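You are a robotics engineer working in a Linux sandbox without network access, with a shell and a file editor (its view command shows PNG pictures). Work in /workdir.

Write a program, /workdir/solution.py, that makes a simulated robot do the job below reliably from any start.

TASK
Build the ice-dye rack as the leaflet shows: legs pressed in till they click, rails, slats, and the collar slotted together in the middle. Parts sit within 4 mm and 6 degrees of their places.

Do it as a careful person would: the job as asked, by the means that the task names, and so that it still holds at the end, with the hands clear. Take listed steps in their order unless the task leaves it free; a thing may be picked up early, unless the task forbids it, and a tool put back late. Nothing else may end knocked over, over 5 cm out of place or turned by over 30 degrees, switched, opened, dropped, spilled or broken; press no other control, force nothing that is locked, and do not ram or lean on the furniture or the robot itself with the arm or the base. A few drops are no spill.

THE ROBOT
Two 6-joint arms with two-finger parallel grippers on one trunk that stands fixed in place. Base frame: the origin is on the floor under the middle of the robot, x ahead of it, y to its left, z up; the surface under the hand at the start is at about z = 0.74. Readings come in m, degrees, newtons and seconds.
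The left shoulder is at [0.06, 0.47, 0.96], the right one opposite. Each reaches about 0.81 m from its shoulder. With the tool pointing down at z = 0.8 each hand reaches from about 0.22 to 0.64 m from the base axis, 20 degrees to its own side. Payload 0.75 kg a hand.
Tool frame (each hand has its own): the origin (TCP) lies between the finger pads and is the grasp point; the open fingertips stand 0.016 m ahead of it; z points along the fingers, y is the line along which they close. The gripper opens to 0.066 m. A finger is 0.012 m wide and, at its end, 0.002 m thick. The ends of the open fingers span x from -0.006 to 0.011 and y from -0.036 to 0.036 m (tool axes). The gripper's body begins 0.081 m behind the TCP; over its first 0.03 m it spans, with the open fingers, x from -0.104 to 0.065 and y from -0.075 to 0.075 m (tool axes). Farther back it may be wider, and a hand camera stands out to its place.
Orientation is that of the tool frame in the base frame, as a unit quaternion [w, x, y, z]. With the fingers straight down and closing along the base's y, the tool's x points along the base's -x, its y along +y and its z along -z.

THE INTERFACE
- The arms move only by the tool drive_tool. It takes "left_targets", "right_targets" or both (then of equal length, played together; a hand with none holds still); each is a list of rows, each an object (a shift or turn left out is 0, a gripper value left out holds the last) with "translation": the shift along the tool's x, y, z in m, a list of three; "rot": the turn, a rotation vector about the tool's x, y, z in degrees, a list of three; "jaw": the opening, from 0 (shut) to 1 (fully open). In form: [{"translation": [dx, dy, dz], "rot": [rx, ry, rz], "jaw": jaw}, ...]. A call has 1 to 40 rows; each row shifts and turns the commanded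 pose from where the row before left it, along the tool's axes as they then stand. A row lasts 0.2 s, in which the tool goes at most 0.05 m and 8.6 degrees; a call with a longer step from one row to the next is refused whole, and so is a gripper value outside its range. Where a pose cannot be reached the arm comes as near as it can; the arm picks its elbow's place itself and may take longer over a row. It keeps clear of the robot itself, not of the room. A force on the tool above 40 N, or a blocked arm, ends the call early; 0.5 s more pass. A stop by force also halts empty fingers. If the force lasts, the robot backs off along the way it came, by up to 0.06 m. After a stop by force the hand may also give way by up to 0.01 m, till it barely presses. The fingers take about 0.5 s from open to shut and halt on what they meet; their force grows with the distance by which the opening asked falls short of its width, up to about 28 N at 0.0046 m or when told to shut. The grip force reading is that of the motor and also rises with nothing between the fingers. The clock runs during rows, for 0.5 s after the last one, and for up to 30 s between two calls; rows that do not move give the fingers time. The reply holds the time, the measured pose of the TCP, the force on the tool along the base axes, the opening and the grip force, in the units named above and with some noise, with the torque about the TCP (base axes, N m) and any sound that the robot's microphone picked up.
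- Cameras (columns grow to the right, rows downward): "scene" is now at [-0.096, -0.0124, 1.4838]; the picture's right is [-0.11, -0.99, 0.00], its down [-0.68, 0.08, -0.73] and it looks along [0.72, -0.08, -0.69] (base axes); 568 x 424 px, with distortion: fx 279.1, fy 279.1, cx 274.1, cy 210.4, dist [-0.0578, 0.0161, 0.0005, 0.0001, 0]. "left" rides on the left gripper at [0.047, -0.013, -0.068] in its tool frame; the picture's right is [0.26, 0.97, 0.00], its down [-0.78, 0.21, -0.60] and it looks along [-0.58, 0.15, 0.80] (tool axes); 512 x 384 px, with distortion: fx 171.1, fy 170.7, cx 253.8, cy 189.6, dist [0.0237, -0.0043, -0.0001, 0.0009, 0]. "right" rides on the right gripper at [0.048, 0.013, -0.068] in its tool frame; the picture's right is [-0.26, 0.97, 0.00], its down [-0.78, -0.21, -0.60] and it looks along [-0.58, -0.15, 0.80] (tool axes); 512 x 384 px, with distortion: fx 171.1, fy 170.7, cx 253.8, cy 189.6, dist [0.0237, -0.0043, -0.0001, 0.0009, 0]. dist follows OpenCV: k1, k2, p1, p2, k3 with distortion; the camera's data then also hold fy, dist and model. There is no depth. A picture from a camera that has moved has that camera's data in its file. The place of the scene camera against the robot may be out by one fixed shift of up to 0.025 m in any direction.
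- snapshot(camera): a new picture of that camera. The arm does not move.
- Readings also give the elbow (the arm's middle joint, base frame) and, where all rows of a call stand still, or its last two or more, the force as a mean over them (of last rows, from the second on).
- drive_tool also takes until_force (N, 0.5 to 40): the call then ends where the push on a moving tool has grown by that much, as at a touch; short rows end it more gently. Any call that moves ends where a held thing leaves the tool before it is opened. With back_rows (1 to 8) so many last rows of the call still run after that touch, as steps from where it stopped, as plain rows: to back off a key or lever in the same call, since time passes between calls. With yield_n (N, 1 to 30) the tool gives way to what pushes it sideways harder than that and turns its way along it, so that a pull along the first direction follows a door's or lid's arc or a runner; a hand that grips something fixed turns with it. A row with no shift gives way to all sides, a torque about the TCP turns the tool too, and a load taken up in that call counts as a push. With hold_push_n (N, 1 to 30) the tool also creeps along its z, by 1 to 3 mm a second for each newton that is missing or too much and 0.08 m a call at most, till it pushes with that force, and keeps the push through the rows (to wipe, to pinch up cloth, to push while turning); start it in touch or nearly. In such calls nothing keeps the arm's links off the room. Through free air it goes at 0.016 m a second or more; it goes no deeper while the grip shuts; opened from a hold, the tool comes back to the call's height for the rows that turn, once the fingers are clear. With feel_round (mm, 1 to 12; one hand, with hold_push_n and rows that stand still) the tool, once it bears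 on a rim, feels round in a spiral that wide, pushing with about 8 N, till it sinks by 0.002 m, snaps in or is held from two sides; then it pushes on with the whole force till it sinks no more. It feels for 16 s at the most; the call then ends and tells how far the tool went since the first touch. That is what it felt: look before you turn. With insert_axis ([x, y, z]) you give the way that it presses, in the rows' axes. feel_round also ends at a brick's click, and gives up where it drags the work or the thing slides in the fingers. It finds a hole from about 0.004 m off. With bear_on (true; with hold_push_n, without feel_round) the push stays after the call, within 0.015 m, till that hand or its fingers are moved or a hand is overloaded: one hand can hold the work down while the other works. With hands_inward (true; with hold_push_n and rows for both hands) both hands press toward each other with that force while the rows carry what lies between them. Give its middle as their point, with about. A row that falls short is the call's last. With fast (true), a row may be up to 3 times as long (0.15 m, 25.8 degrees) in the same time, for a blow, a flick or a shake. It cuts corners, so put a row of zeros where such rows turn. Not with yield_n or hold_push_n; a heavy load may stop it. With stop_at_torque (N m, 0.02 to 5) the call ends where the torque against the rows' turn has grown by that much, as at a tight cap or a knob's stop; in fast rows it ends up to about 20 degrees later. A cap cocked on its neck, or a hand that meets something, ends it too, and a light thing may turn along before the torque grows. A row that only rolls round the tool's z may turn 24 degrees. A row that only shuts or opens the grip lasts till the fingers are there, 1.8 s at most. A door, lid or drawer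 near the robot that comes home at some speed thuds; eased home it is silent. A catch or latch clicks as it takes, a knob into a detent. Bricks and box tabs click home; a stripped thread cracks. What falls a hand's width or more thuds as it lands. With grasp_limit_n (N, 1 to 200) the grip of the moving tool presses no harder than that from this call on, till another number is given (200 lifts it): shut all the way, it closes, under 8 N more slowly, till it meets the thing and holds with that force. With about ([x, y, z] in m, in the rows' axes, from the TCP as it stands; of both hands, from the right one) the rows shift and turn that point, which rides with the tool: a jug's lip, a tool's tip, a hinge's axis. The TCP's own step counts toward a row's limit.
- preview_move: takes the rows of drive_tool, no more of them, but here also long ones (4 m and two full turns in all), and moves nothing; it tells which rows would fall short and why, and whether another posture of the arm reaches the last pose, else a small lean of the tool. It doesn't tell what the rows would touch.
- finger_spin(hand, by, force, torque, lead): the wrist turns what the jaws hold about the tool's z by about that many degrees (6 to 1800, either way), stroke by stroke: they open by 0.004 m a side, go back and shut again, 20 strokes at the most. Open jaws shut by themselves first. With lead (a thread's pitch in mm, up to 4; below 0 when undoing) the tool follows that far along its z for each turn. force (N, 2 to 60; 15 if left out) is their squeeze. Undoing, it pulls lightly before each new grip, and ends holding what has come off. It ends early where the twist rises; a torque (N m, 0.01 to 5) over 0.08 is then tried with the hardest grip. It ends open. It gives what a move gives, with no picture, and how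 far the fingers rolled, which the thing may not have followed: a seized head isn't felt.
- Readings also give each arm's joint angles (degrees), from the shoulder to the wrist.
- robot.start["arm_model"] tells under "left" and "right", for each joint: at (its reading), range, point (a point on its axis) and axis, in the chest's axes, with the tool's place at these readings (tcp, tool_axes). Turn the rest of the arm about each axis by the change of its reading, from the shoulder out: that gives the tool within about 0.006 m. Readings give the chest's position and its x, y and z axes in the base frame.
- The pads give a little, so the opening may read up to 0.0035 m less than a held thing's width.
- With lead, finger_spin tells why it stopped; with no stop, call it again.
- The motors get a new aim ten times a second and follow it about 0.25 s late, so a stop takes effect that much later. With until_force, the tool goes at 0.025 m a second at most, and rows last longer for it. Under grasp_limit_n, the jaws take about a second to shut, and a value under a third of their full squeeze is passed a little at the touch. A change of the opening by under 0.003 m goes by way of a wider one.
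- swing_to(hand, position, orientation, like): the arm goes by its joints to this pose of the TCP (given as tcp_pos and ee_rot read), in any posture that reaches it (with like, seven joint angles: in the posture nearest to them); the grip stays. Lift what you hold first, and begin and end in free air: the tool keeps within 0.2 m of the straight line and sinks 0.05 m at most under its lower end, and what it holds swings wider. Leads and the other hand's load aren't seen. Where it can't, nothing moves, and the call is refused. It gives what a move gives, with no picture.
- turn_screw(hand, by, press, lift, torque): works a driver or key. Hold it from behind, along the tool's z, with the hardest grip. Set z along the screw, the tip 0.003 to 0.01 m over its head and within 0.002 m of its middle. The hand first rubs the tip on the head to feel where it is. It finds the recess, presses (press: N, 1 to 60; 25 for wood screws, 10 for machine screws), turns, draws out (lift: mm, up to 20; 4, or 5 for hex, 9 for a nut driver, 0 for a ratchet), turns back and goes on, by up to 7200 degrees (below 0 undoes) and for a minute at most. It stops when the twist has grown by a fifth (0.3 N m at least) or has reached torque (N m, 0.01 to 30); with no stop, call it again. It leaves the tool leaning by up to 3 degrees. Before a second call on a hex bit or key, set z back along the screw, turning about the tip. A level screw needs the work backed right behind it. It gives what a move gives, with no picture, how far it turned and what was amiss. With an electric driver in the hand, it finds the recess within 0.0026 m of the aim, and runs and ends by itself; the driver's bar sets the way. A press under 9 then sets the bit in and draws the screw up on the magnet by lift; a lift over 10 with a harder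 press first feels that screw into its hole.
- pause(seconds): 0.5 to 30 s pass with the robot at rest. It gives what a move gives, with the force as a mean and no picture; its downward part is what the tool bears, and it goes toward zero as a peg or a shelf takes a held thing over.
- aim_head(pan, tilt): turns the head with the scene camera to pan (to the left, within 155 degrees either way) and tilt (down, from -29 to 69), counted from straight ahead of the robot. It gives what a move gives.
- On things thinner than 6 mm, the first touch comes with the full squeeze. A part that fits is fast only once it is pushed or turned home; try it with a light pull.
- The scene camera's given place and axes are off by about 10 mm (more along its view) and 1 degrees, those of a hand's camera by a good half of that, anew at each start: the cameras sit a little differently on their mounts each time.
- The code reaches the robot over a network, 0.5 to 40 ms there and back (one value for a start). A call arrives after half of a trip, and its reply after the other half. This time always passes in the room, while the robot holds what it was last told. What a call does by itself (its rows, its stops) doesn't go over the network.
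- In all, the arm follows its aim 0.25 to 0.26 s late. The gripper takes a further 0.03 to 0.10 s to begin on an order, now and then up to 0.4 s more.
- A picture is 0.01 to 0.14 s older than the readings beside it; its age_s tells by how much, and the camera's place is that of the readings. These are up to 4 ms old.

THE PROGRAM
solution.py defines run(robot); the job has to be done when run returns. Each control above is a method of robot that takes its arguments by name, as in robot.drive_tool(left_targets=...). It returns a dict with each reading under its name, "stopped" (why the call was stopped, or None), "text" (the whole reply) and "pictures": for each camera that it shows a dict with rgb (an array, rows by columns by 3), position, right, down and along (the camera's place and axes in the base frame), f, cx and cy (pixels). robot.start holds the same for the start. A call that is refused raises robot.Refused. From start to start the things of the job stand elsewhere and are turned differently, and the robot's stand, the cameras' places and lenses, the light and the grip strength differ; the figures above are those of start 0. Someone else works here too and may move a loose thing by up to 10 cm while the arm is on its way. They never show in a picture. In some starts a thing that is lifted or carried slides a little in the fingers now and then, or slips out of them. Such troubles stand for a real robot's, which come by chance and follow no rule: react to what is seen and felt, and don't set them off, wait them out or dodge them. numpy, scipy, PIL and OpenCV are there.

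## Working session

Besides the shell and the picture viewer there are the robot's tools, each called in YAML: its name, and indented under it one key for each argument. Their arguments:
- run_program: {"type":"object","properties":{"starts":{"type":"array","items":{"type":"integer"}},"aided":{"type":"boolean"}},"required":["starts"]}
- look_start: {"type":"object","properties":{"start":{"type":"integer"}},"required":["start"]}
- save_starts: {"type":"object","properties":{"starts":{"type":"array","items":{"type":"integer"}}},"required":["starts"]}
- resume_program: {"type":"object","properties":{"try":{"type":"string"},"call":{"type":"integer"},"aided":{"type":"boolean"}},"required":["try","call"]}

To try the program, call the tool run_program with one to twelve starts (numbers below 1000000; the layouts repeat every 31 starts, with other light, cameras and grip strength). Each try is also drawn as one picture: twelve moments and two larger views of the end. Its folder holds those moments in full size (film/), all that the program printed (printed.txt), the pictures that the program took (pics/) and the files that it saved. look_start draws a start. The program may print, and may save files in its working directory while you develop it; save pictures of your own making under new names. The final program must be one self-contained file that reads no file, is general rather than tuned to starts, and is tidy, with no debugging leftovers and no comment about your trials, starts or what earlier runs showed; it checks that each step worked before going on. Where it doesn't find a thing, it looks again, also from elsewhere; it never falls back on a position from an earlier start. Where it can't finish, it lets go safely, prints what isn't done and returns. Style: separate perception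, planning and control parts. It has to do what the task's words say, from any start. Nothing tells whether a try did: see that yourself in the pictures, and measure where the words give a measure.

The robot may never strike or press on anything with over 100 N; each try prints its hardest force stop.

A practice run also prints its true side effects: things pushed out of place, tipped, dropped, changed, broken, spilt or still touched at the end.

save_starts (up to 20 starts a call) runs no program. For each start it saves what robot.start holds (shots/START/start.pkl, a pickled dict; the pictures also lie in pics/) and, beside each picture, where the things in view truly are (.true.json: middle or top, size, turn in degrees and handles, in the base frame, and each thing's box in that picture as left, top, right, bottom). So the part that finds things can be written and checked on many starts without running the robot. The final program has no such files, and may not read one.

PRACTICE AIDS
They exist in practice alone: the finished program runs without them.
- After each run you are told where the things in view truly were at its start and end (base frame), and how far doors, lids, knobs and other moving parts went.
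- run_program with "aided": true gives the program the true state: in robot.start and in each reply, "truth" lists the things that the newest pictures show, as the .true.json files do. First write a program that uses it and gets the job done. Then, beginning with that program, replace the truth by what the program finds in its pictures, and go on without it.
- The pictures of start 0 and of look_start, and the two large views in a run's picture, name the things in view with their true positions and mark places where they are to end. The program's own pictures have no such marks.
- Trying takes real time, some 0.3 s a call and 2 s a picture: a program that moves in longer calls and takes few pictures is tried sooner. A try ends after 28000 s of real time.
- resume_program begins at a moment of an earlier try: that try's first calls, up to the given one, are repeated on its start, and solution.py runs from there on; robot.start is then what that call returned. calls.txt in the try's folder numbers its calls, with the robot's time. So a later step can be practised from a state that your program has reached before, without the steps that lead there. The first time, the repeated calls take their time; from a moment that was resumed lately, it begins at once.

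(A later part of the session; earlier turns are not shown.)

View /workdir/tmp/a.png

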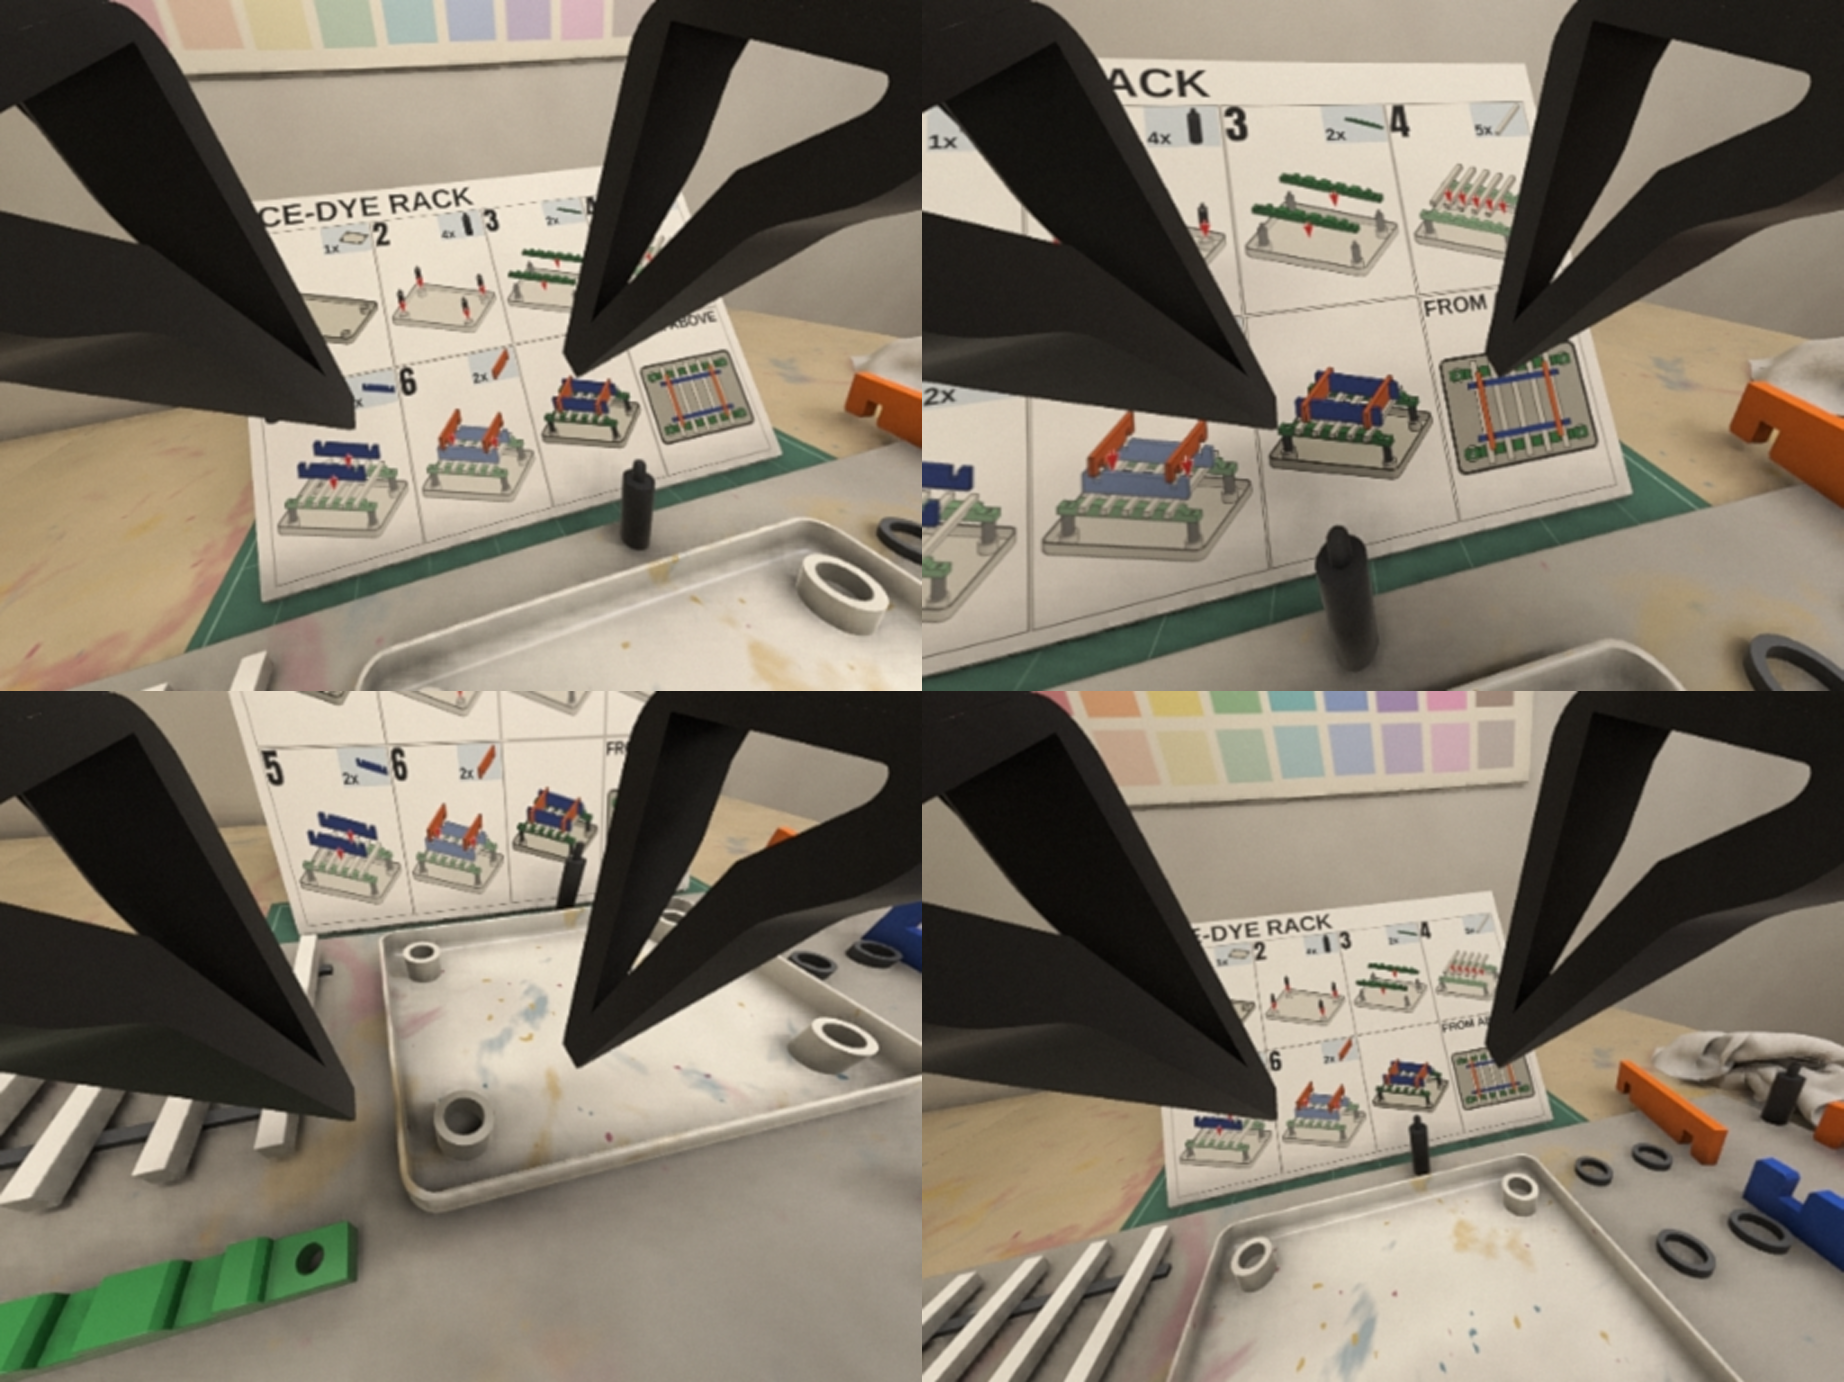

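```bash
cd /workdir
mkdir -p src; cat > src/xlib.py <<'E'
import numpy as np, time, os, sys, pickle
from scipy.spatial.transform import Rotation as Rot
def q2R(q): return Rot.from_quat([q[1],q[2],q[3],q[0]]).as_matrix()
def rz(d): return Rot.from_euler('z',d,degrees=True).as_matrix()
def ry(d): return Rot.from_euler('y',d,degrees=True).as_matrix()
def rx(d): return Rot.from_euler('x',d,degrees=True).as_matrix()
DOWN=np.diag([-1.,1,-1])
def down(yaw=0,pitch=0): return rz(yaw)@ry(-pitch)@DOWN
CAM={'left':(np.array([0.047,-0.013,-0.068]),np.array([-0.58,0.15,0.80])),'right':(np.array([0.048,0.013,-0.068]),np.array([-0.58,-0.15,0.80]))}
def wrist_dist(h,p,R):
    return np.linalg.norm(np.array(p)-0.1997*R[:,2]-np.array([0.06,0.47 if h=='left' else -0.47,0.96]))
class A:
    def __init__(s,robot):
        s.r=robot; s.last=robot.start; s.cmd={h:s.pose(h) for h in('left','right')}; s.log=[]
        s.log.append(('start',{k:v for k,v in robot.start.items()}))
    def pose(s,h): return np.array(s.last[h+'_tcp_pos']),q2R(s.last[h+'_ee_rot'])
    def rows(s,h,p,R,jaw=None,step=0.04):
        p0,R0=s.cmd[h]; p=np.array(p,float)
        rv=Rot.from_matrix(R0.T@R).as_rotvec()
        n=int(max(1,np.ceil(np.linalg.norm(p-p0)/step),np.ceil(np.degrees(np.linalg.norm(rv))/8)))
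        rows=[]; Rc=R0
        for i in range(n):
            row={'translation':list(Rc.T@(p-p0)/n),'rot':list(np.degrees(rv)/n)}
            if jaw is not None: row['jaw']=jaw
            rows.append(row); Rc=Rc@Rot.from_rotvec(rv/n).as_matrix()
        s.cmd[h]=(p,R)
        return rows
    def send(s,h,rows,tag='',quiet=False,**kw):
        t=time.time()
        s.last=s.r.drive_tool(**{h+'_targets':rows},**kw)
        p1,R1=s.pose(h); p,R=s.cmd[h]
        s.log.append(('move',h,p,R,{k:v for k,v in s.last.items() if k!='truth'}))
        if not quiet: print(tag,h[0],p.round(3),'err',((p1-p)*1000).round(1),np.degrees(Rot.from_matrix(R1@R.T).as_rotvec()).round(1),s.last['stopped'] or '','F',s.last[h+'_ft_force'],'t',s.last['t'],'real %.1f'%(time.time()-t))
    def go(s,h,p,R,jaw=None,wait=2,step=0.04,tag='',quiet=False,**kw):
        if wrist_dist(h,p,R)>0.6: print('unreachable',h,np.round(p,3),wrist_dist(h,p,R)); return False
        s.send(h,s.rows(h,p,R,jaw,step)+[{}]*wait,tag,quiet,**kw); return True
    def snap(s,c,tag=''):
        t=time.time(); r=s.r.snapshot(camera=c)
        s.log.append(('snap',c,tag,r['pictures'][c],{k:v for k,v in s.last.items() if k not in('truth','pictures')},r.get('truth'),dict(s.cmd)))
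        s.snapt=time.time()-t
        return r
    def save(s): pickle.dump(s.log,open('log.pkl','wb'))
    def view(s,h,target,yaw,pitch,d,tag='',up=0.25,safe=0.9,jaw=None):
        R=down(yaw,pitch); c,al=CAM[h]; dirn=al+up*np.array([0.78,0,0.6]); dirn/=np.linalg.norm(dirn)
        p=np.array(target)-R@(c+dirn*d)
        if p[2]<0.825: p=p-R@dirn*((0.825-p[2])/-(R@dirn)[2])
        if wrist_dist(h,p,R)>0.595: print('skip',tag); return
        p0,R0=s.cmd[h]
        rows=s.rows(h,[p0[0],p0[1],max(p0[2],0.86)],R0,jaw)+s.rows(h,[p[0],p[1],max(p[2],0.86)],R)+s.rows(h,p,R,step=0.02)+[{}]*2
        s.send(h,rows,tag); s.snap(h,tag)
E
cat src/xlib.py > solution.py; cat >> solution.py <<'E'
def run(robot):
    a=A(robot)
    # start 13
    a.view('right',[0.436,-0.529,0.75],0,-10,0.12,'flatwall')
    a.view('right',[0.40,-0.529,0.75],90,-10,0.12,'flatwall')
    T=robot.start['truth']
    lw=[t for t in T if t['name'].startswith('long')]
    lw.sort(key=lambda t:t['centre'][0])
    c=np.array(lw[0]['centre'])
    a.view('right',c,0,25,0.12,'long')
    a.view('right',c+[0,0.07,0],0,25,0.10,'long')
    a.view('right',c+[0,0.07,0.02],0,-10,0.10,'long')
    legs=sorted([t for t in T if t['name'].endswith('leg')],key=lambda t:(t['centre'][0]+t['centre'][1]))
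    a.view('right',legs[0]['centre'],30,25,0.1,'leg')
    for yaw,pitch,d in[(0,0,0.2),(45,0,0.2),(90,0,0.2),(45,25,0.2),(0,25,0.2),(-40,0,0.2),(130,0,0.2),(45,-15,0.25)]:
        a.view('right',[0.464,-0.116,0.76],yaw,pitch,d,'pan')
    a.view('right',[0.35,-0.18,0.77],30,0,0.08,'socket')
    a.view('right',[0.35,-0.18,0.77],30,25,0.08,'socket')
    a.go('right',[0.35,-0.3,0.98],down(0,0)); a.snap('right','open')
    for j in (0.5,0.2,0):
        a.go('right',[0.35,-0.3,0.98],down(0,0),jaw=j,wait=4); a.snap('right','jaw'); print(a.last['right_finger_gap'],a.last['right_finger_force'])
    rails=sorted([t for t in T if t['name'].endswith('rail')],key=lambda t:t['centre'][0])
    c=np.array(rails[0]['centre'])
    a.view('left',c,0,-10,0.15,'rail')
    a.view('left',c,0,25,0.15,'rail')
    a.view('left',c+[0,0.08,0],0,25,0.1,'rail')
    a.view('left',c+[0,0.08,0],0,-10,0.1,'rail')
    a.view('left',c+[0,0.08,0],-90,0,0.1,'rail')
    for yaw,pitch,d in[(0,0,0.2),(-45,0,0.25),(-90,0,0.2),(-45,25,0.2)]:
        a.view('left',[0.464,-0.116,0.76],yaw,pitch,d,'pan')
    # the hands look at each other
    a.go('left',[0.32,0.07,0.93],down(-90,35)); a.go('right',[0.33,-0.1,0.95],down(0,0),jaw=1); a.snap('left','hand'); a.snap('scene','hand')
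    a.go('right',[0.33,-0.1,0.95],down(90,0),jaw=1); a.snap('left','hand')
    a.go('right',[0.33,-0.1,0.95],down(-90,0),jaw=0.2); a.snap('left','hand');  a.snap('scene','hand')
    print('snap time',a.snapt)
    a.save()
E
```

```text
(no output)
```

run_program:
  starts: [13]
  aided: true

```text
start 13: the program ran to its end; ended at 84 s after 59 calls; force stops 0; side effects: none; picture: runs/005_start13/film.png
truly, at the start (base frame, m): drip pan middle [0.464, -0.116, 0.761], turned 174.0 degrees; notched rail middle [0.317, 0.19, 0.76], turned -90.0 degrees; notched rail middle [0.372, 0.19, 0.76], turned -90.0 degrees; rack slat middle [0.507, 0.285, 0.761], turned -90.0 degrees; rack slat middle [0.507, 0.24, 0.761], turned -90.0 degrees; rack slat middle [0.507, 0.195, 0.761], turned -90.0 degrees; rack slat middle [0.507, 0.15, 0.761], turned -90.0 degrees; rack slat middle [0.507, 0.105, 0.761], turned -90.0 degrees; long collar wall middle [0.324, -0.456, 0.769], turned 83.0 degrees; short collar wall middle [0.617, -0.383, 0.769], turned -175.0 degrees; long collar wall middle [0.393, -0.36, 0.769], turned -90.0 degrees; short collar wall middle [0.436, -0.529, 0.745], turned 169.0 degrees; rack leg middle [0.29, -0.026, 0.781], turned -133.0 degrees; rack leg middle [0.538, -0.26, 0.781], turned -88.0 degrees; rack leg middle [0.265, -0.196, 0.772], turned -13.0 degrees; rack leg middle [0.429, -0.418, 0.781], turned -105.0 degrees
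truly, at the end (base frame, m): drip pan middle [0.464, -0.116, 0.761], turned 174.0 degrees; notched rail middle [0.317, 0.19, 0.76], turned -90.0 degrees; notched rail middle [0.372, 0.19, 0.76], turned -90.0 degrees; rack slat middle [0.507, 0.285, 0.761], turned -90.0 degrees; rack slat middle [0.507, 0.24, 0.761], turned -90.0 degrees; rack slat middle [0.507, 0.15, 0.761], turned -90.0 degrees; rack slat middle [0.507, 0.105, 0.761], turned -90.0 degrees; long collar wall middle [0.324, -0.456, 0.769], turned 83.0 degrees; short collar wall middle [0.617, -0.383, 0.769], turned -175.0 degrees; long collar wall middle [0.393, -0.36, 0.769], turned -90.0 degrees; short collar wall middle [0.436, -0.529, 0.745], turned 169.0 degrees; rack leg middle [0.29, -0.026, 0.781], turned -133.0 degrees; rack leg middle [0.538, -0.26, 0.781], turned -88.0 degrees; rack leg middle [0.265, -0.196, 0.772], turned -13.0 degrees; rack leg middle [0.429, -0.418, 0.781], turned -105.0 degrees; rack board middle [0.45, -0.085, 0.748], turned -90.0 degrees
825] err [4.4 3.2 5. ] [ 1.  -0.7  0.3]  F [0.8, -1.1, 3.7] t 18.8 real 1.3
pan r [ 0.438 -0.1    0.875] err [ 0.5 -2.8  1.1] [ 0.1 -0.3  0.3]  F [-5.5, -6.2, -0.2] t 21.9 real 1.5
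pan r [ 0.434 -0.123  0.875] err [ -2.4  -0.6 -16.5] [-1.2  1.4 -0.2]  F [6.8, 5.5, -1.0] t 24.4 real 1.5
pan r [ 0.448 -0.142  0.875] err [ -2.    0.9 -15.1] [-1.1  1.1 -0.2]  F [4.3, 4.3, -2.0] t 27.0 real 1.5
pan r [ 0.401 -0.156  0.853] err [-0.1 -1.5 -7.9] [-0.8  0.9  0.1]  F [4.8, 3.6, -1.1] t 29.7 real 1.3
pan r [ 0.391 -0.1    0.853] err [-0.3 -2.8  3.8] [ 0.  -0.1  0. ]  F [-1.3, -3.4, 0.5] t 32.2 real 1.6
pan r [ 0.454 -0.087  0.875] err [-0.5 -0.   2.6] [ 0.1 -0.4  0.4]  F [-6.5, -5.8, -0.1] t 34.8 real 1.2
pan r [ 0.469 -0.146  0.875] err [ -2.5  -0.2 -15.6] [-1.1  1.1  0.1]  F [7.2, 6.1, -1.2] t 40.5 real 2.5
skip pan
socket r [ 0.345 -0.175  0.825] err [3.1 0.7 4.6] [ 0.7 -0.7  0.3]  F [0.9, 0.5, 2.6] t 44.7 real 2.1
socket r [ 0.319 -0.189  0.825] err [ 4.9 -0.   5.6] [ 0.5 -0.7 -0.1]  F [0.8, 0.3, 2.9] t 47.0 real 1.3
 r [ 0.35 -0.3   0.98] err [ -2.1  -2.6 -11.4] [-0.2  1.   0.2]  F [0.7, 0.1, -3.6] t 48.9 real 1.2
 r [ 0.35 -0.3   0.98] err [ -1.8  -2.1 -10.1] [-0.1  1.   0.3]  F [-0.1, 0.1, -3.1] t 50.7 real 1.1
0.033 0.1
 r [ 0.35 -0.3   0.98] err [-1.9 -2.6 -9.3] [-0.3  1.1  0.3]  F [0.1, 0.4, -2.7] t 52.4 real 0.8
0.0129 0.0
 r [ 0.35 -0.3   0.98] err [-1.3 -2.5 -8.9] [-0.2  0.9  0.3]  F [3.5, 1.5, -1.3] t 54.1 real 0.7
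0.0 25.8
rail l [0.32  0.181 0.83 ] err [ 2.3 -3.4  8. ] [-0.7 -0.8  0.2]  F [1.0, -0.3, 3.3] t 56.5 real 1.0
rail l [0.274 0.18  0.825] err [ 2.7 -2.4  7.2] [-0.7 -0.5  0.3]  F [0.1, -1.3, 2.3] t 59.0 real 1.2
rail l [0.274 0.26  0.825] err [ 3.5 -3.3  6.7] [-0.8 -0.8 -0.1]  F [-0.2, -0.8, 2.4] t 61.1 real 1.0
rail l [0.322 0.262 0.825] err [ 0.8 -2.   6.3] [-0.7 -0.2  0.1]  F [0.2, 0.3, 2.0] t 63.7 real 1.2
rail l [0.309 0.277 0.825] err [ 3.  -3.5  7.3] [-0.9 -0.6 -0. ]  F [-0.3, -0.7, 2.3] t 67.6 real 1.9
skip pan
skip pan
skip pan
pan l [ 0.401 -0.075  0.853] err [1.4 3.2 2.7] [ 0.1 -0.  -0. ]  F [-5.0, 9.4, 0.9] t 71.0 real 2.0
 l [0.32 0.07 0.93] err [ 0.7 -1.2 -6.9] [0.4 0.4 0.2]  F [3.7, -5.3, -0.9] t 73.1 real 1.3
 r [ 0.33 -0.1   0.95] err [ 0.2 -4.6  3.3] [ 0.  -0.6  0.2]  F [-4.2, -5.2, -1.3] t 75.2 real 1.4
 r [ 0.33 -0.1   0.95] err [ 0.5 -1.4  1.1] [-0.  -0.5 -0.3]  F [0.0, 0.3, 1.6] t 78.6 real 1.8
 r [ 0.33 -0.1   0.95] err [ 0.8 -1.5  0.8] [ 0.  -0.5  0.1]  F [-0.9, -2.0, 0.2] t 84.1 real 2.5
snap time 0.46887779235839844
```

```bash
cd /workdir; cat > tmp/sheet.py <<'E'
import sys,pickle,cv2,numpy as np
def load(run):
    return [e for e in pickle.load(open(f'runs/{run}/log.pkl','rb')) if e[0]=='snap']
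def sheet(ims,cols,out,scale=1.0):
    ims=[cv2.resize(i,(int(512*scale),int(384*scale)),interpolation=cv2.INTER_CUBIC if scale>1 else cv2.INTER_AREA) for i in ims]
    while len(ims)%cols: ims.append(ims[0]*0)
    cv2.imwrite(out,np.vstack([np.hstack(ims[i:i+cols]) for i in range(0,len(ims),cols)]))
if __name__=='__main__':
    S=load(sys.argv[1]); idx=eval(sys.argv[2]); ims=[]
    for i in idx:
        e=S[i]; im=e[3]['rgb'][:,:,::-1]
        if e[1]!='scene': im=im[::-1,::-1]
        im=im.copy(); cv2.putText(im,f'{i} {e[2]}',(5,20),0,0.6,(0,255,255),2); ims.append(im)
    sheet(ims,int(sys.argv[3]),'tmp/a.png',float(sys.argv[4]))
    print(len(S),[(i,e[2]) for i,e in enumerate(S)])
E
python3 tmp/sheet.py 005_start13 "[0,1,2,3,4,5,13,14,19,20,21,22,25,26,27,28]" 4 0.95
```

```text
30 [(0, 'flatwall'), (1, 'flatwall'), (2, 'long'), (3, 'long'), (4, 'long'), (5, 'leg'), (6, 'pan'), (7, 'pan'), (8, 'pan'), (9, 'pan'), (10, 'pan'), (11, 'pan'), (12, 'pan'), (13, 'socket'), (14, 'socket'), (15, 'open'), (16, 'jaw'), (17, 'jaw'), (18, 'jaw'), (19, 'rail'), (20, 'rail'), (21, 'rail'), (22, 'rail'), (23, 'rail'), (24, 'pan'), (25, 'hand'), (26, 'hand'), (27, 'hand'), (28, 'hand'), (29, 'hand')]
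```

View /workdir/tmp/a.png

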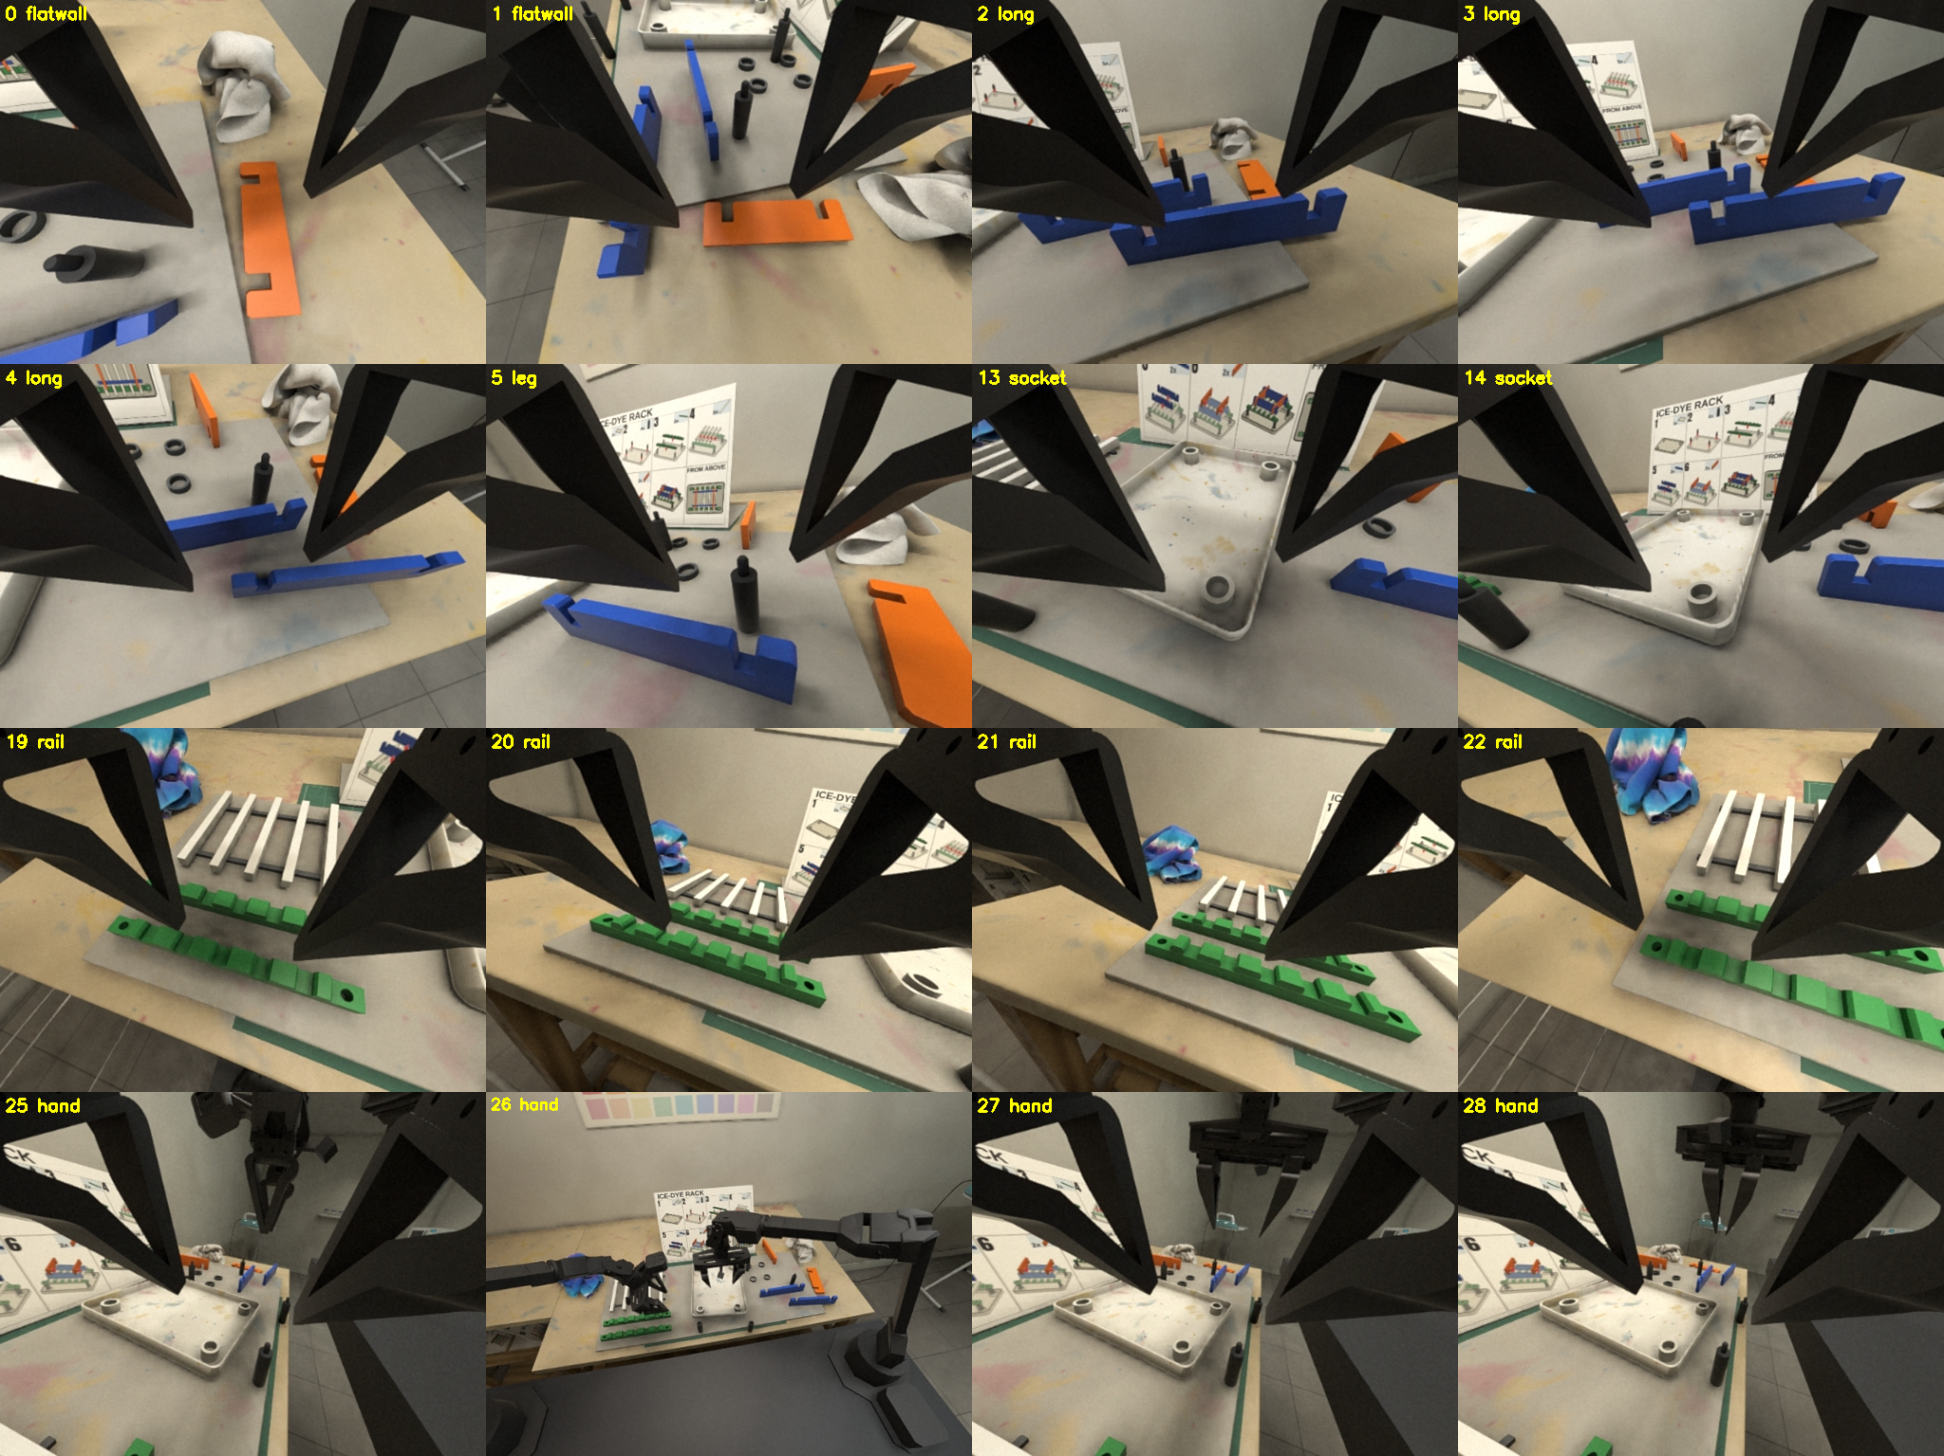

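```bash
cd /workdir; cat > tmp/crop.py <<'E'
import sys,cv2,numpy as np
sys.path.insert(0,'tmp')
from sheet import load
S=load(sys.argv[1]); out=[]
for i,x,y,w,h,g in eval(sys.argv[2]):
    im=S[i][3]['rgb'][::-1,::-1,::-1]
    c=cv2.resize(im[y:y+h,x:x+w],(480,int(480*h/w)),interpolation=cv2.INTER_CUBIC)
    c=(255*(c/255.)**g).astype(np.uint8); out.append(c)
cv2.imwrite('tmp/a.png',np.vstack([np.hstack(out[i:i+3]) for i in range(0,len(out),3)]))
E
python3 tmp/crop.py 005_start13 "[(0,230,250,100,90,1),(5,220,265,120,108,0.7),(5,225,190,100,90,0.5),(14,205,215,100,90,1),(21,350,240,130,117,0.8),(25,180,0,190,171,0.5),(2,300,180,100,90,0.7),(19,290,235,100,90,0.7),(28,190,0,190,171,0.5)]"
```

```text
(no output)
```

View /workdir/tmp/a.png

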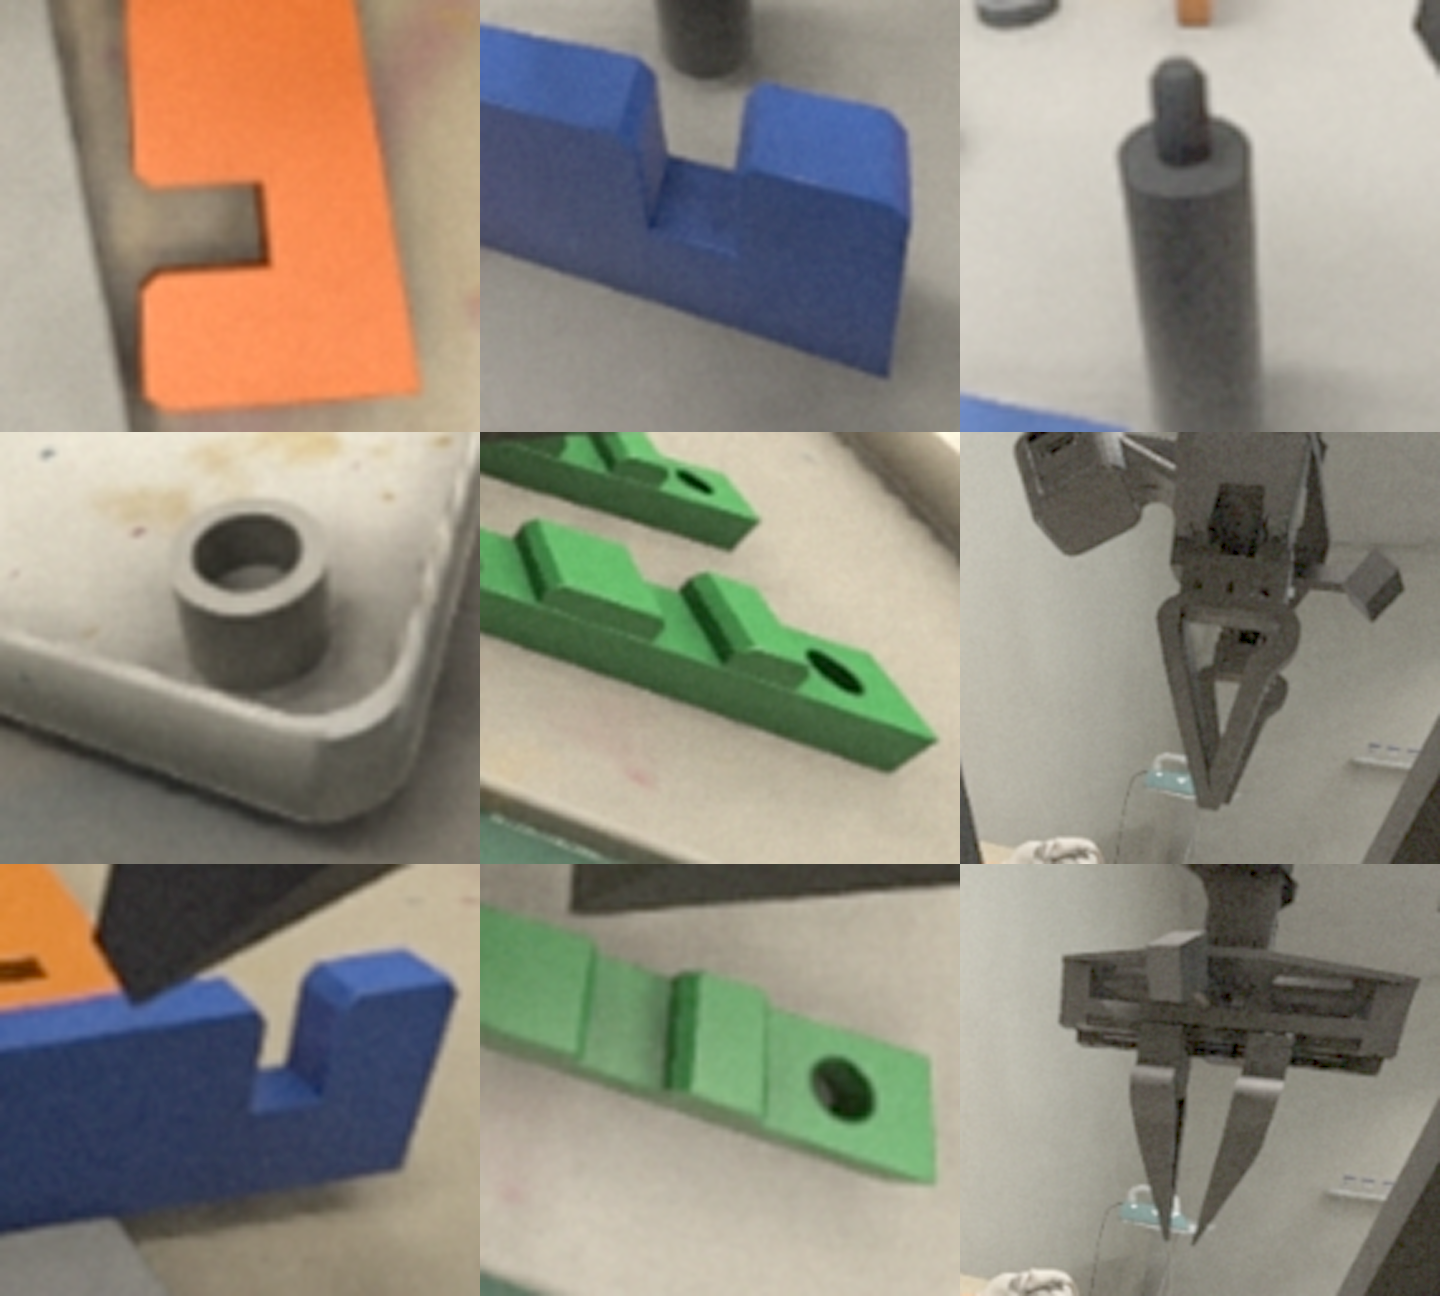

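```bash
cd /workdir; cat > src/a_geom.py <<'E'
"""Builds the ice-dye rack: legs into the pan, rails, slats, and the slotted collar.

Sections: geometry and part models, arm kinematics, perception, planning, control, the job.
Lengths are in metres, angles in radians, poses are 4x4 matrices.
"""
import itertools
import math

import cv2
import numpy as np
from scipy.spatial.transform import Rotation

cv2.setNumThreads(1)

# ======================================================================================
# Geometry
# ======================================================================================
MM = 0.001
DEG = math.pi / 180
EX, EY, EZ = np.eye(3)


def unit(v):
    v = np.asarray(v, float)
    return v / (np.linalg.norm(v, axis=-1, keepdims=True) + 1e-12)


def norm(v):
    return float(np.linalg.norm(v))


def cross(a, b):
    a, b = np.asarray(a), np.asarray(b)
    return np.stack([a[..., 1] * b[..., 2] - a[..., 2] * b[..., 1],
                     a[..., 2] * b[..., 0] - a[..., 0] * b[..., 2],
                     a[..., 0] * b[..., 1] - a[..., 1] * b[..., 0]], -1)


def skew(v):
    return np.array([[0, -v[2], v[1]], [v[2], 0, -v[0]], [-v[1], v[0], 0.0]])


def rot(vector):
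    """Rotation matrix of a rotation vector."""
    return cv2.Rodrigues(np.array(vector, float))[0]


def rotvec(R):
    return Rotation.from_matrix(R).as_rotvec()


def turn_between(a, b):
    """The smallest rotation that takes direction a to direction b."""
    axis = cross(a, b)
    return rot(unit(axis) * math.atan2(norm(axis), float(np.dot(a, b))))


def angle_between(a, b):
    return math.atan2(norm(cross(a, b)), float(np.dot(a, b)))


def wrap(angle):
    return (angle + math.pi) % (2 * math.pi) - math.pi


def pose(p=(0, 0, 0), R=None):
    T = np.eye(4)
    T[:3, 3] = p
    if R is not None:
        T[:3, :3] = R
    return T


def flat_pose(x, y, z, yaw):
    return pose((x, y, z), rot(EZ * yaw))


def inv(T):
    return pose(-T[:3, :3].T @ T[:3, 3], T[:3, :3].T)


def apply(T, points):
    return np.asarray(points) @ T[:3, :3].T + T[:3, 3]


def shifted(T, d):
    return pose(T[:3, 3] + d, T[:3, :3])


def nudged(T, d):
    """T shifted by d[:3] and turned about its own origin by d[3:], both in the parent's axes."""
    return pose(T[:3, 3] + d[:3], rot(d[3:]) @ T[:3, :3])


def difference(A, B):
    """The nudge that takes pose B to pose A."""
    return np.r_[A[:3, 3] - B[:3, 3], rotvec(A[:3, :3] @ B[:3, :3].T)]


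def blend(A, B, share):
    return nudged(A, difference(B, A) * share)


def yaw_of(T):
    return math.atan2(T[1, 0], T[0, 0])
E
cat > src/c_kin.py <<'E'


# ======================================================================================
# Arm kinematics
# ======================================================================================
HANDS = ('left', 'right')
TOOL_DOWN = np.diag([-1.0, 1.0, -1.0])


class Kinematics:
    """One arm: waist, shoulder, elbow, forearm roll, wrist pitch, wrist roll.

    Both arms use the same signs: waist about +z, pitches positive away from the vertical.
    """
    UPPER_LEAN = 11.23 * DEG

    def __init__(self, start, hand):
        model = start['arm_model'][hand]
        points = np.array(model['point'])
        self.shoulder = np.array(start['chest position']) + points[1] @ np.array(start['chest axes'])
        self.upper = norm(points[3] - points[1])
        self.fore = norm(points[5] - points[3])
        self.hand = norm(np.array(model['tcp']) - points[5])
        self.limits = np.array(model['range'])[[0, 1, 3, 4, 5, 6]] * DEG

    def chain(self, q):
        """The tool pose, and each joint's axis and a point on it."""
        R1 = rot(EZ * q[0])
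        side = R1[:, 1]
        elbow = self.shoulder + self.upper * (rot(side * (q[1] + self.UPPER_LEAN)) @ EZ)
        R3 = rot(side * (q[1] + q[2])) @ R1
        wrist = elbow + self.fore * R3[:, 2]
        R4 = R3 @ rot(EZ * q[3])
        R5 = R4 @ rot(EY * q[4])
        tool = pose(wrist + self.hand * R5[:, 2], R5 @ rot(EZ * q[5]))
        axes = np.array([EZ, side, side, R3[:, 2], R4[:, 1], R5[:, 2]])
        return tool, axes, np.array([self.shoulder, self.shoulder, elbow, wrist, wrist, wrist])

    def forward(self, q):
        return self.chain(q)[0]

    def jacobian(self, q):
        tool, axes, points = self.chain(q)
        return np.vstack([cross(axes, tool[:3, 3] - points).T, axes.T])

    def stretch(self, T):
        """Distance from the shoulder to the wrist; works on stacks of poses too."""
        return np.linalg.norm(T[..., :3, 3] - self.hand * T[..., :3, 2] - self.shoulder, axis=-1)

    def inverse(self, T):
        """Joint angles with the elbow up and the wrist bent down; a pose out of reach stretches the arm."""
        w = T[:3, 3] - self.hand * T[:3, 2] - self.shoulder
        waist = math.atan2(w[1], w[0])
        d = min(norm(w), self.upper + self.fore - 1e-6)
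        bend = math.acos(np.clip((d * d - self.upper ** 2 - self.fore ** 2) / (2 * self.upper * self.fore), -1, 1))
        lean = math.atan2(math.hypot(w[0], w[1]), w[2]) - math.atan2(
            self.fore * math.sin(bend), self.upper + self.fore * math.cos(bend))
        M = rot(-EY * (lean + bend)) @ rot(-EZ * waist) @ T[:3, :3]
        return np.array([waist, lean - self.UPPER_LEAN, bend + self.UPPER_LEAN, math.atan2(M[1, 2], M[0, 2]),
                         math.acos(np.clip(M[2, 2], -1, 1)), math.atan2(M[2, 1], -M[2, 0])])


def read_pose(reading, hand):
    w, x, y, z = reading[hand + '_ee_rot']
    return pose(reading[hand + '_tcp_pos'], Rotation.from_quat([x, y, z, w]).as_matrix())
E
cat > tmp/j.py <<'E'
exec(open('src/a_geom.py').read()+open('src/c_kin.py').read())
import pickle
np.set_printoptions(precision=2,suppress=True,linewidth=200)
L=pickle.load(open('runs/005_start13/log.pkl','rb'))
st=L[0][1]; K={h:Kinematics(st,h) for h in HANDS}
print(K['left'].__dict__)
prev={h:K[h].inverse(read_pose(st,h)) for h in HANDS}
for e in L:
    if e[0]=='move':
        h=e[1]; T=read_pose(e[4],h); q=K[h].inverse(T); qc=K[h].inverse(pose(e[2],e[3]))
        assert np.allclose(K[h].forward(q),T,atol=1e-6)
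        print(h[0],(q/DEG).round(1),'rd',(np.abs(np.array(e[4][h+'_joint angles'])[[0,1,3,4,5,6]])-np.abs(q/DEG)).round(1),'cmd-q',(qc-q)/DEG); prev[h]=qc
E
python3 tmp/j.py
```

```text
{'shoulder': array([0.06, 0.47, 0.96]), 'upper': 0.3058906177050875, 'fore': 0.29999981666661063, 'hand': 0.19982344707265964, 'limits': array([[-3.05,  3.05],
       [-1.82,  1.22],
       [ 0.03,  3.11],
       [-3.05,  3.05],
       [-1.83,  2.2 ],
       [-3.05,  3.05]])}
r [ -6.6  24.3 103.6  -0.3  61.3  -6.2] rd [ 0.   0.1 -0.2  0.   0.2  0. ] cmd-q [-0.25  0.67 -0.43 -1.08  0.49  0.11]
r [ -3.6  12.3 123.5 -13.2  43.7 -84.1] rd [ 0.   0.  -0.2  0.1  0.2  0.1] cmd-q [-0.04  0.55  0.27 -1.28  0.02  1.04]
r [  8.2 -11.6 161.3 -32.6   5.3  40.3] rd [ 0.1 -0.  -0.1 -0.5  0.2 -0.6] cmd-q [ 0.27  0.21  0.23 -2.12  0.95  1.97]
r [ 31.8  -7.5 156.6 -58.7  15.2  87.4] rd [-0.1 -0.  -0.1 -0.8 -0.1 -1. ] cmd-q [ 0.18  0.44  0.25  1.96  0.38 -2.06]
r [ 15.9  10.8 125.5   3.8  52.4  13.4] rd [-0.   0.1 -0.2  0.1  0.2 -0.1] cmd-q [-0.14  0.8   0.21 -0.41  0.05  0.11]
r [  0.9   7.6 135.6  43.7  18.8 -68.8] rd [ 0.1 -0.  -0.1 -0.6 -0.  -0.6] cmd-q [ 0.07  0.29  0.62 -2.18 -0.8   2.05]
r [44.2 39.3 65.8 -0.2 74.5 43.9] rd [-0.   0.1 -0.2  0.   0.2 -0. ] cmd-q [ 0.19  0.67 -1.    0.16  0.66  0.5 ]
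r [43.  38.  71.8  0.1 72.1 -1.9] rd [-0.1  0.  -0.1  0.   0.   0. ] cmd-q [-0.11 -2.    0.26 -0.07 -0.07 -0.27]
r [ 40.5  37.5  72.3  -0.1  71.8 -49.3] rd [-0.1  0.1 -0.1 -0.   0.  -0. ] cmd-q [-0.28 -1.99  0.52  0.13 -0.12 -0.48]
r [ 41.9  19.1 111.6   3.3  25.6  -5.8] rd [ 0.   0.1 -0.2 -0.2  0.1 -0.1] cmd-q [ 0.21 -1.16  0.4  -0.36 -0.47  0.56]
r [ 56.2  27.1  95.6 -29.   46.6  74.4] rd [-0.1  0.  -0.1  0.   0.  -0.1] cmd-q [ 0.15  0.79 -0.54 -0.05 -0.14  0.25]
r [44.3 44.5 56.  -0.2 79.2 84. ] rd [-0.   0.1 -0.2 -0.1  0.1 -0.2] cmd-q [-0.11  0.55 -0.53  0.21  0.33  0.23]
r [ 38.6  40.1  67.7  -0.2  73.8 -91.5] rd [-0.   0.1 -0.2  0.   0.   0.1] cmd-q [-0.21 -1.77  0.1   0.16  0.08 -0.16]
r [ 45.7  23.  104.8  -0.   51.3  15.5] rd [-0.   0.1 -0.2  0.1  0.2 -0.1] cmd-q [0.24 0.61 0.04 0.02 0.27 0.5 ]
r [ 51.6  10.8 130.3 -32.7  17.3  51.3] rd [-0.  -0.1 -0.  -0.1 -0.1 -0.4] cmd-q [ 0.52  0.66  0.27  0.19 -0.09  0.29]
r [ 30.   -1.6 109.7   0.3  72.9  29.7] rd [-0.  -0.1 -0.   0.1  0.  -0.1] cmd-q [ 0.39 -0.7  -1.46 -0.33  1.15  0.72]
r [ 30.   -1.6 109.5   0.4  73.1  29.5] rd [-0.1 -0.  -0.1  0.1  0.  -0. ] cmd-q [ 0.4  -0.68 -1.22 -0.43  0.95  0.88]
r [ 30.   -1.6 109.3   0.3  73.4  29.6] rd [-0.1  0.  -0.   0.1  0.1 -0.1] cmd-q [ 0.38 -0.71 -1.03 -0.28  0.58  0.81]
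r [ 30.   -1.7 109.3   0.3  73.3  29.6] rd [ 0.  -0.1 -0.   0.  -0.1 -0.1] cmd-q [ 0.41 -0.63 -1.04 -0.27  0.76  0.83]
l [-44.5  22.9 103.5  -8.   59.9 -40.2] rd [-0.  -0.   0.   0.1  0.1 -0.2] cmd-q [ 0.14  0.91  0.45 -0.09 -0.26  0.41]
l [-65.9  12.5 126.8  41.   36.5 -99. ] rd [ 0.  -0.   0.1  0.2 -0.1  0.1] cmd-q [-0.11  0.87  0.46  0.16 -0.59 -0.17]
l [ -58.2    2.9  141.9   48.3   29.1 -100. ] rd [ 0.1  0.   0.  -0.1  0.   0. ] cmd-q [-0.14  0.98  0.45  0.07 -0.28 -0.41]
l [-35.   16.2 116.4  -7.5  55.2 -30.3] rd [-0.  -0.   0.1  0.  -0.1 -0. ] cmd-q [-0.04  0.89  0.21  0.47 -0.54 -0.25]
l [-37.7   9.2 126.5  -0.5  43.3  52.6] rd [ 0.1  0.  -0.  -0.1 -0.  -0.1] cmd-q [-0.06  0.94  0.57  0.52 -0.52 -0.43]
l [-59.7  49.9  53.9   7.9  52.3 -18.1] rd [ 0.  -0.1  0.  -0.1 -0.  -0.1] cmd-q [-0.26  0.69 -0.79  0.04  0.08 -0.31]
l [-47.7  13.7 106.2 -37.3  39.4  66.9] rd [ 0.1 -0.  -0.  -0.2  0.  -0.1] cmd-q [ 0.09 -1.01  0.18  0.08  0.34  0.1 ]
r [53.7 20.5 82.5 -0.5 76.7 53.6] rd [-0.   0.  -0.1 -0.1  0.  -0.1] cmd-q [ 0.16  1.07 -1.02  0.47  0.29  0.28]
r [ 53.9  21.1  81.9  -0.4  76.7 -35.7] rd [-0.  -0.  -0.1 -0.   0.   0.1] cmd-q [-0.02  0.4  -0.42  0.4   0.3  -0.43]
r [ 53.9  21.2  81.9  -0.4  76.6 143.9] rd [ 0.   0.  -0.  -0.  -0.  -0.1] cmd-q [ 0.02  0.37 -0.43  0.4   0.34  0.01]
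```

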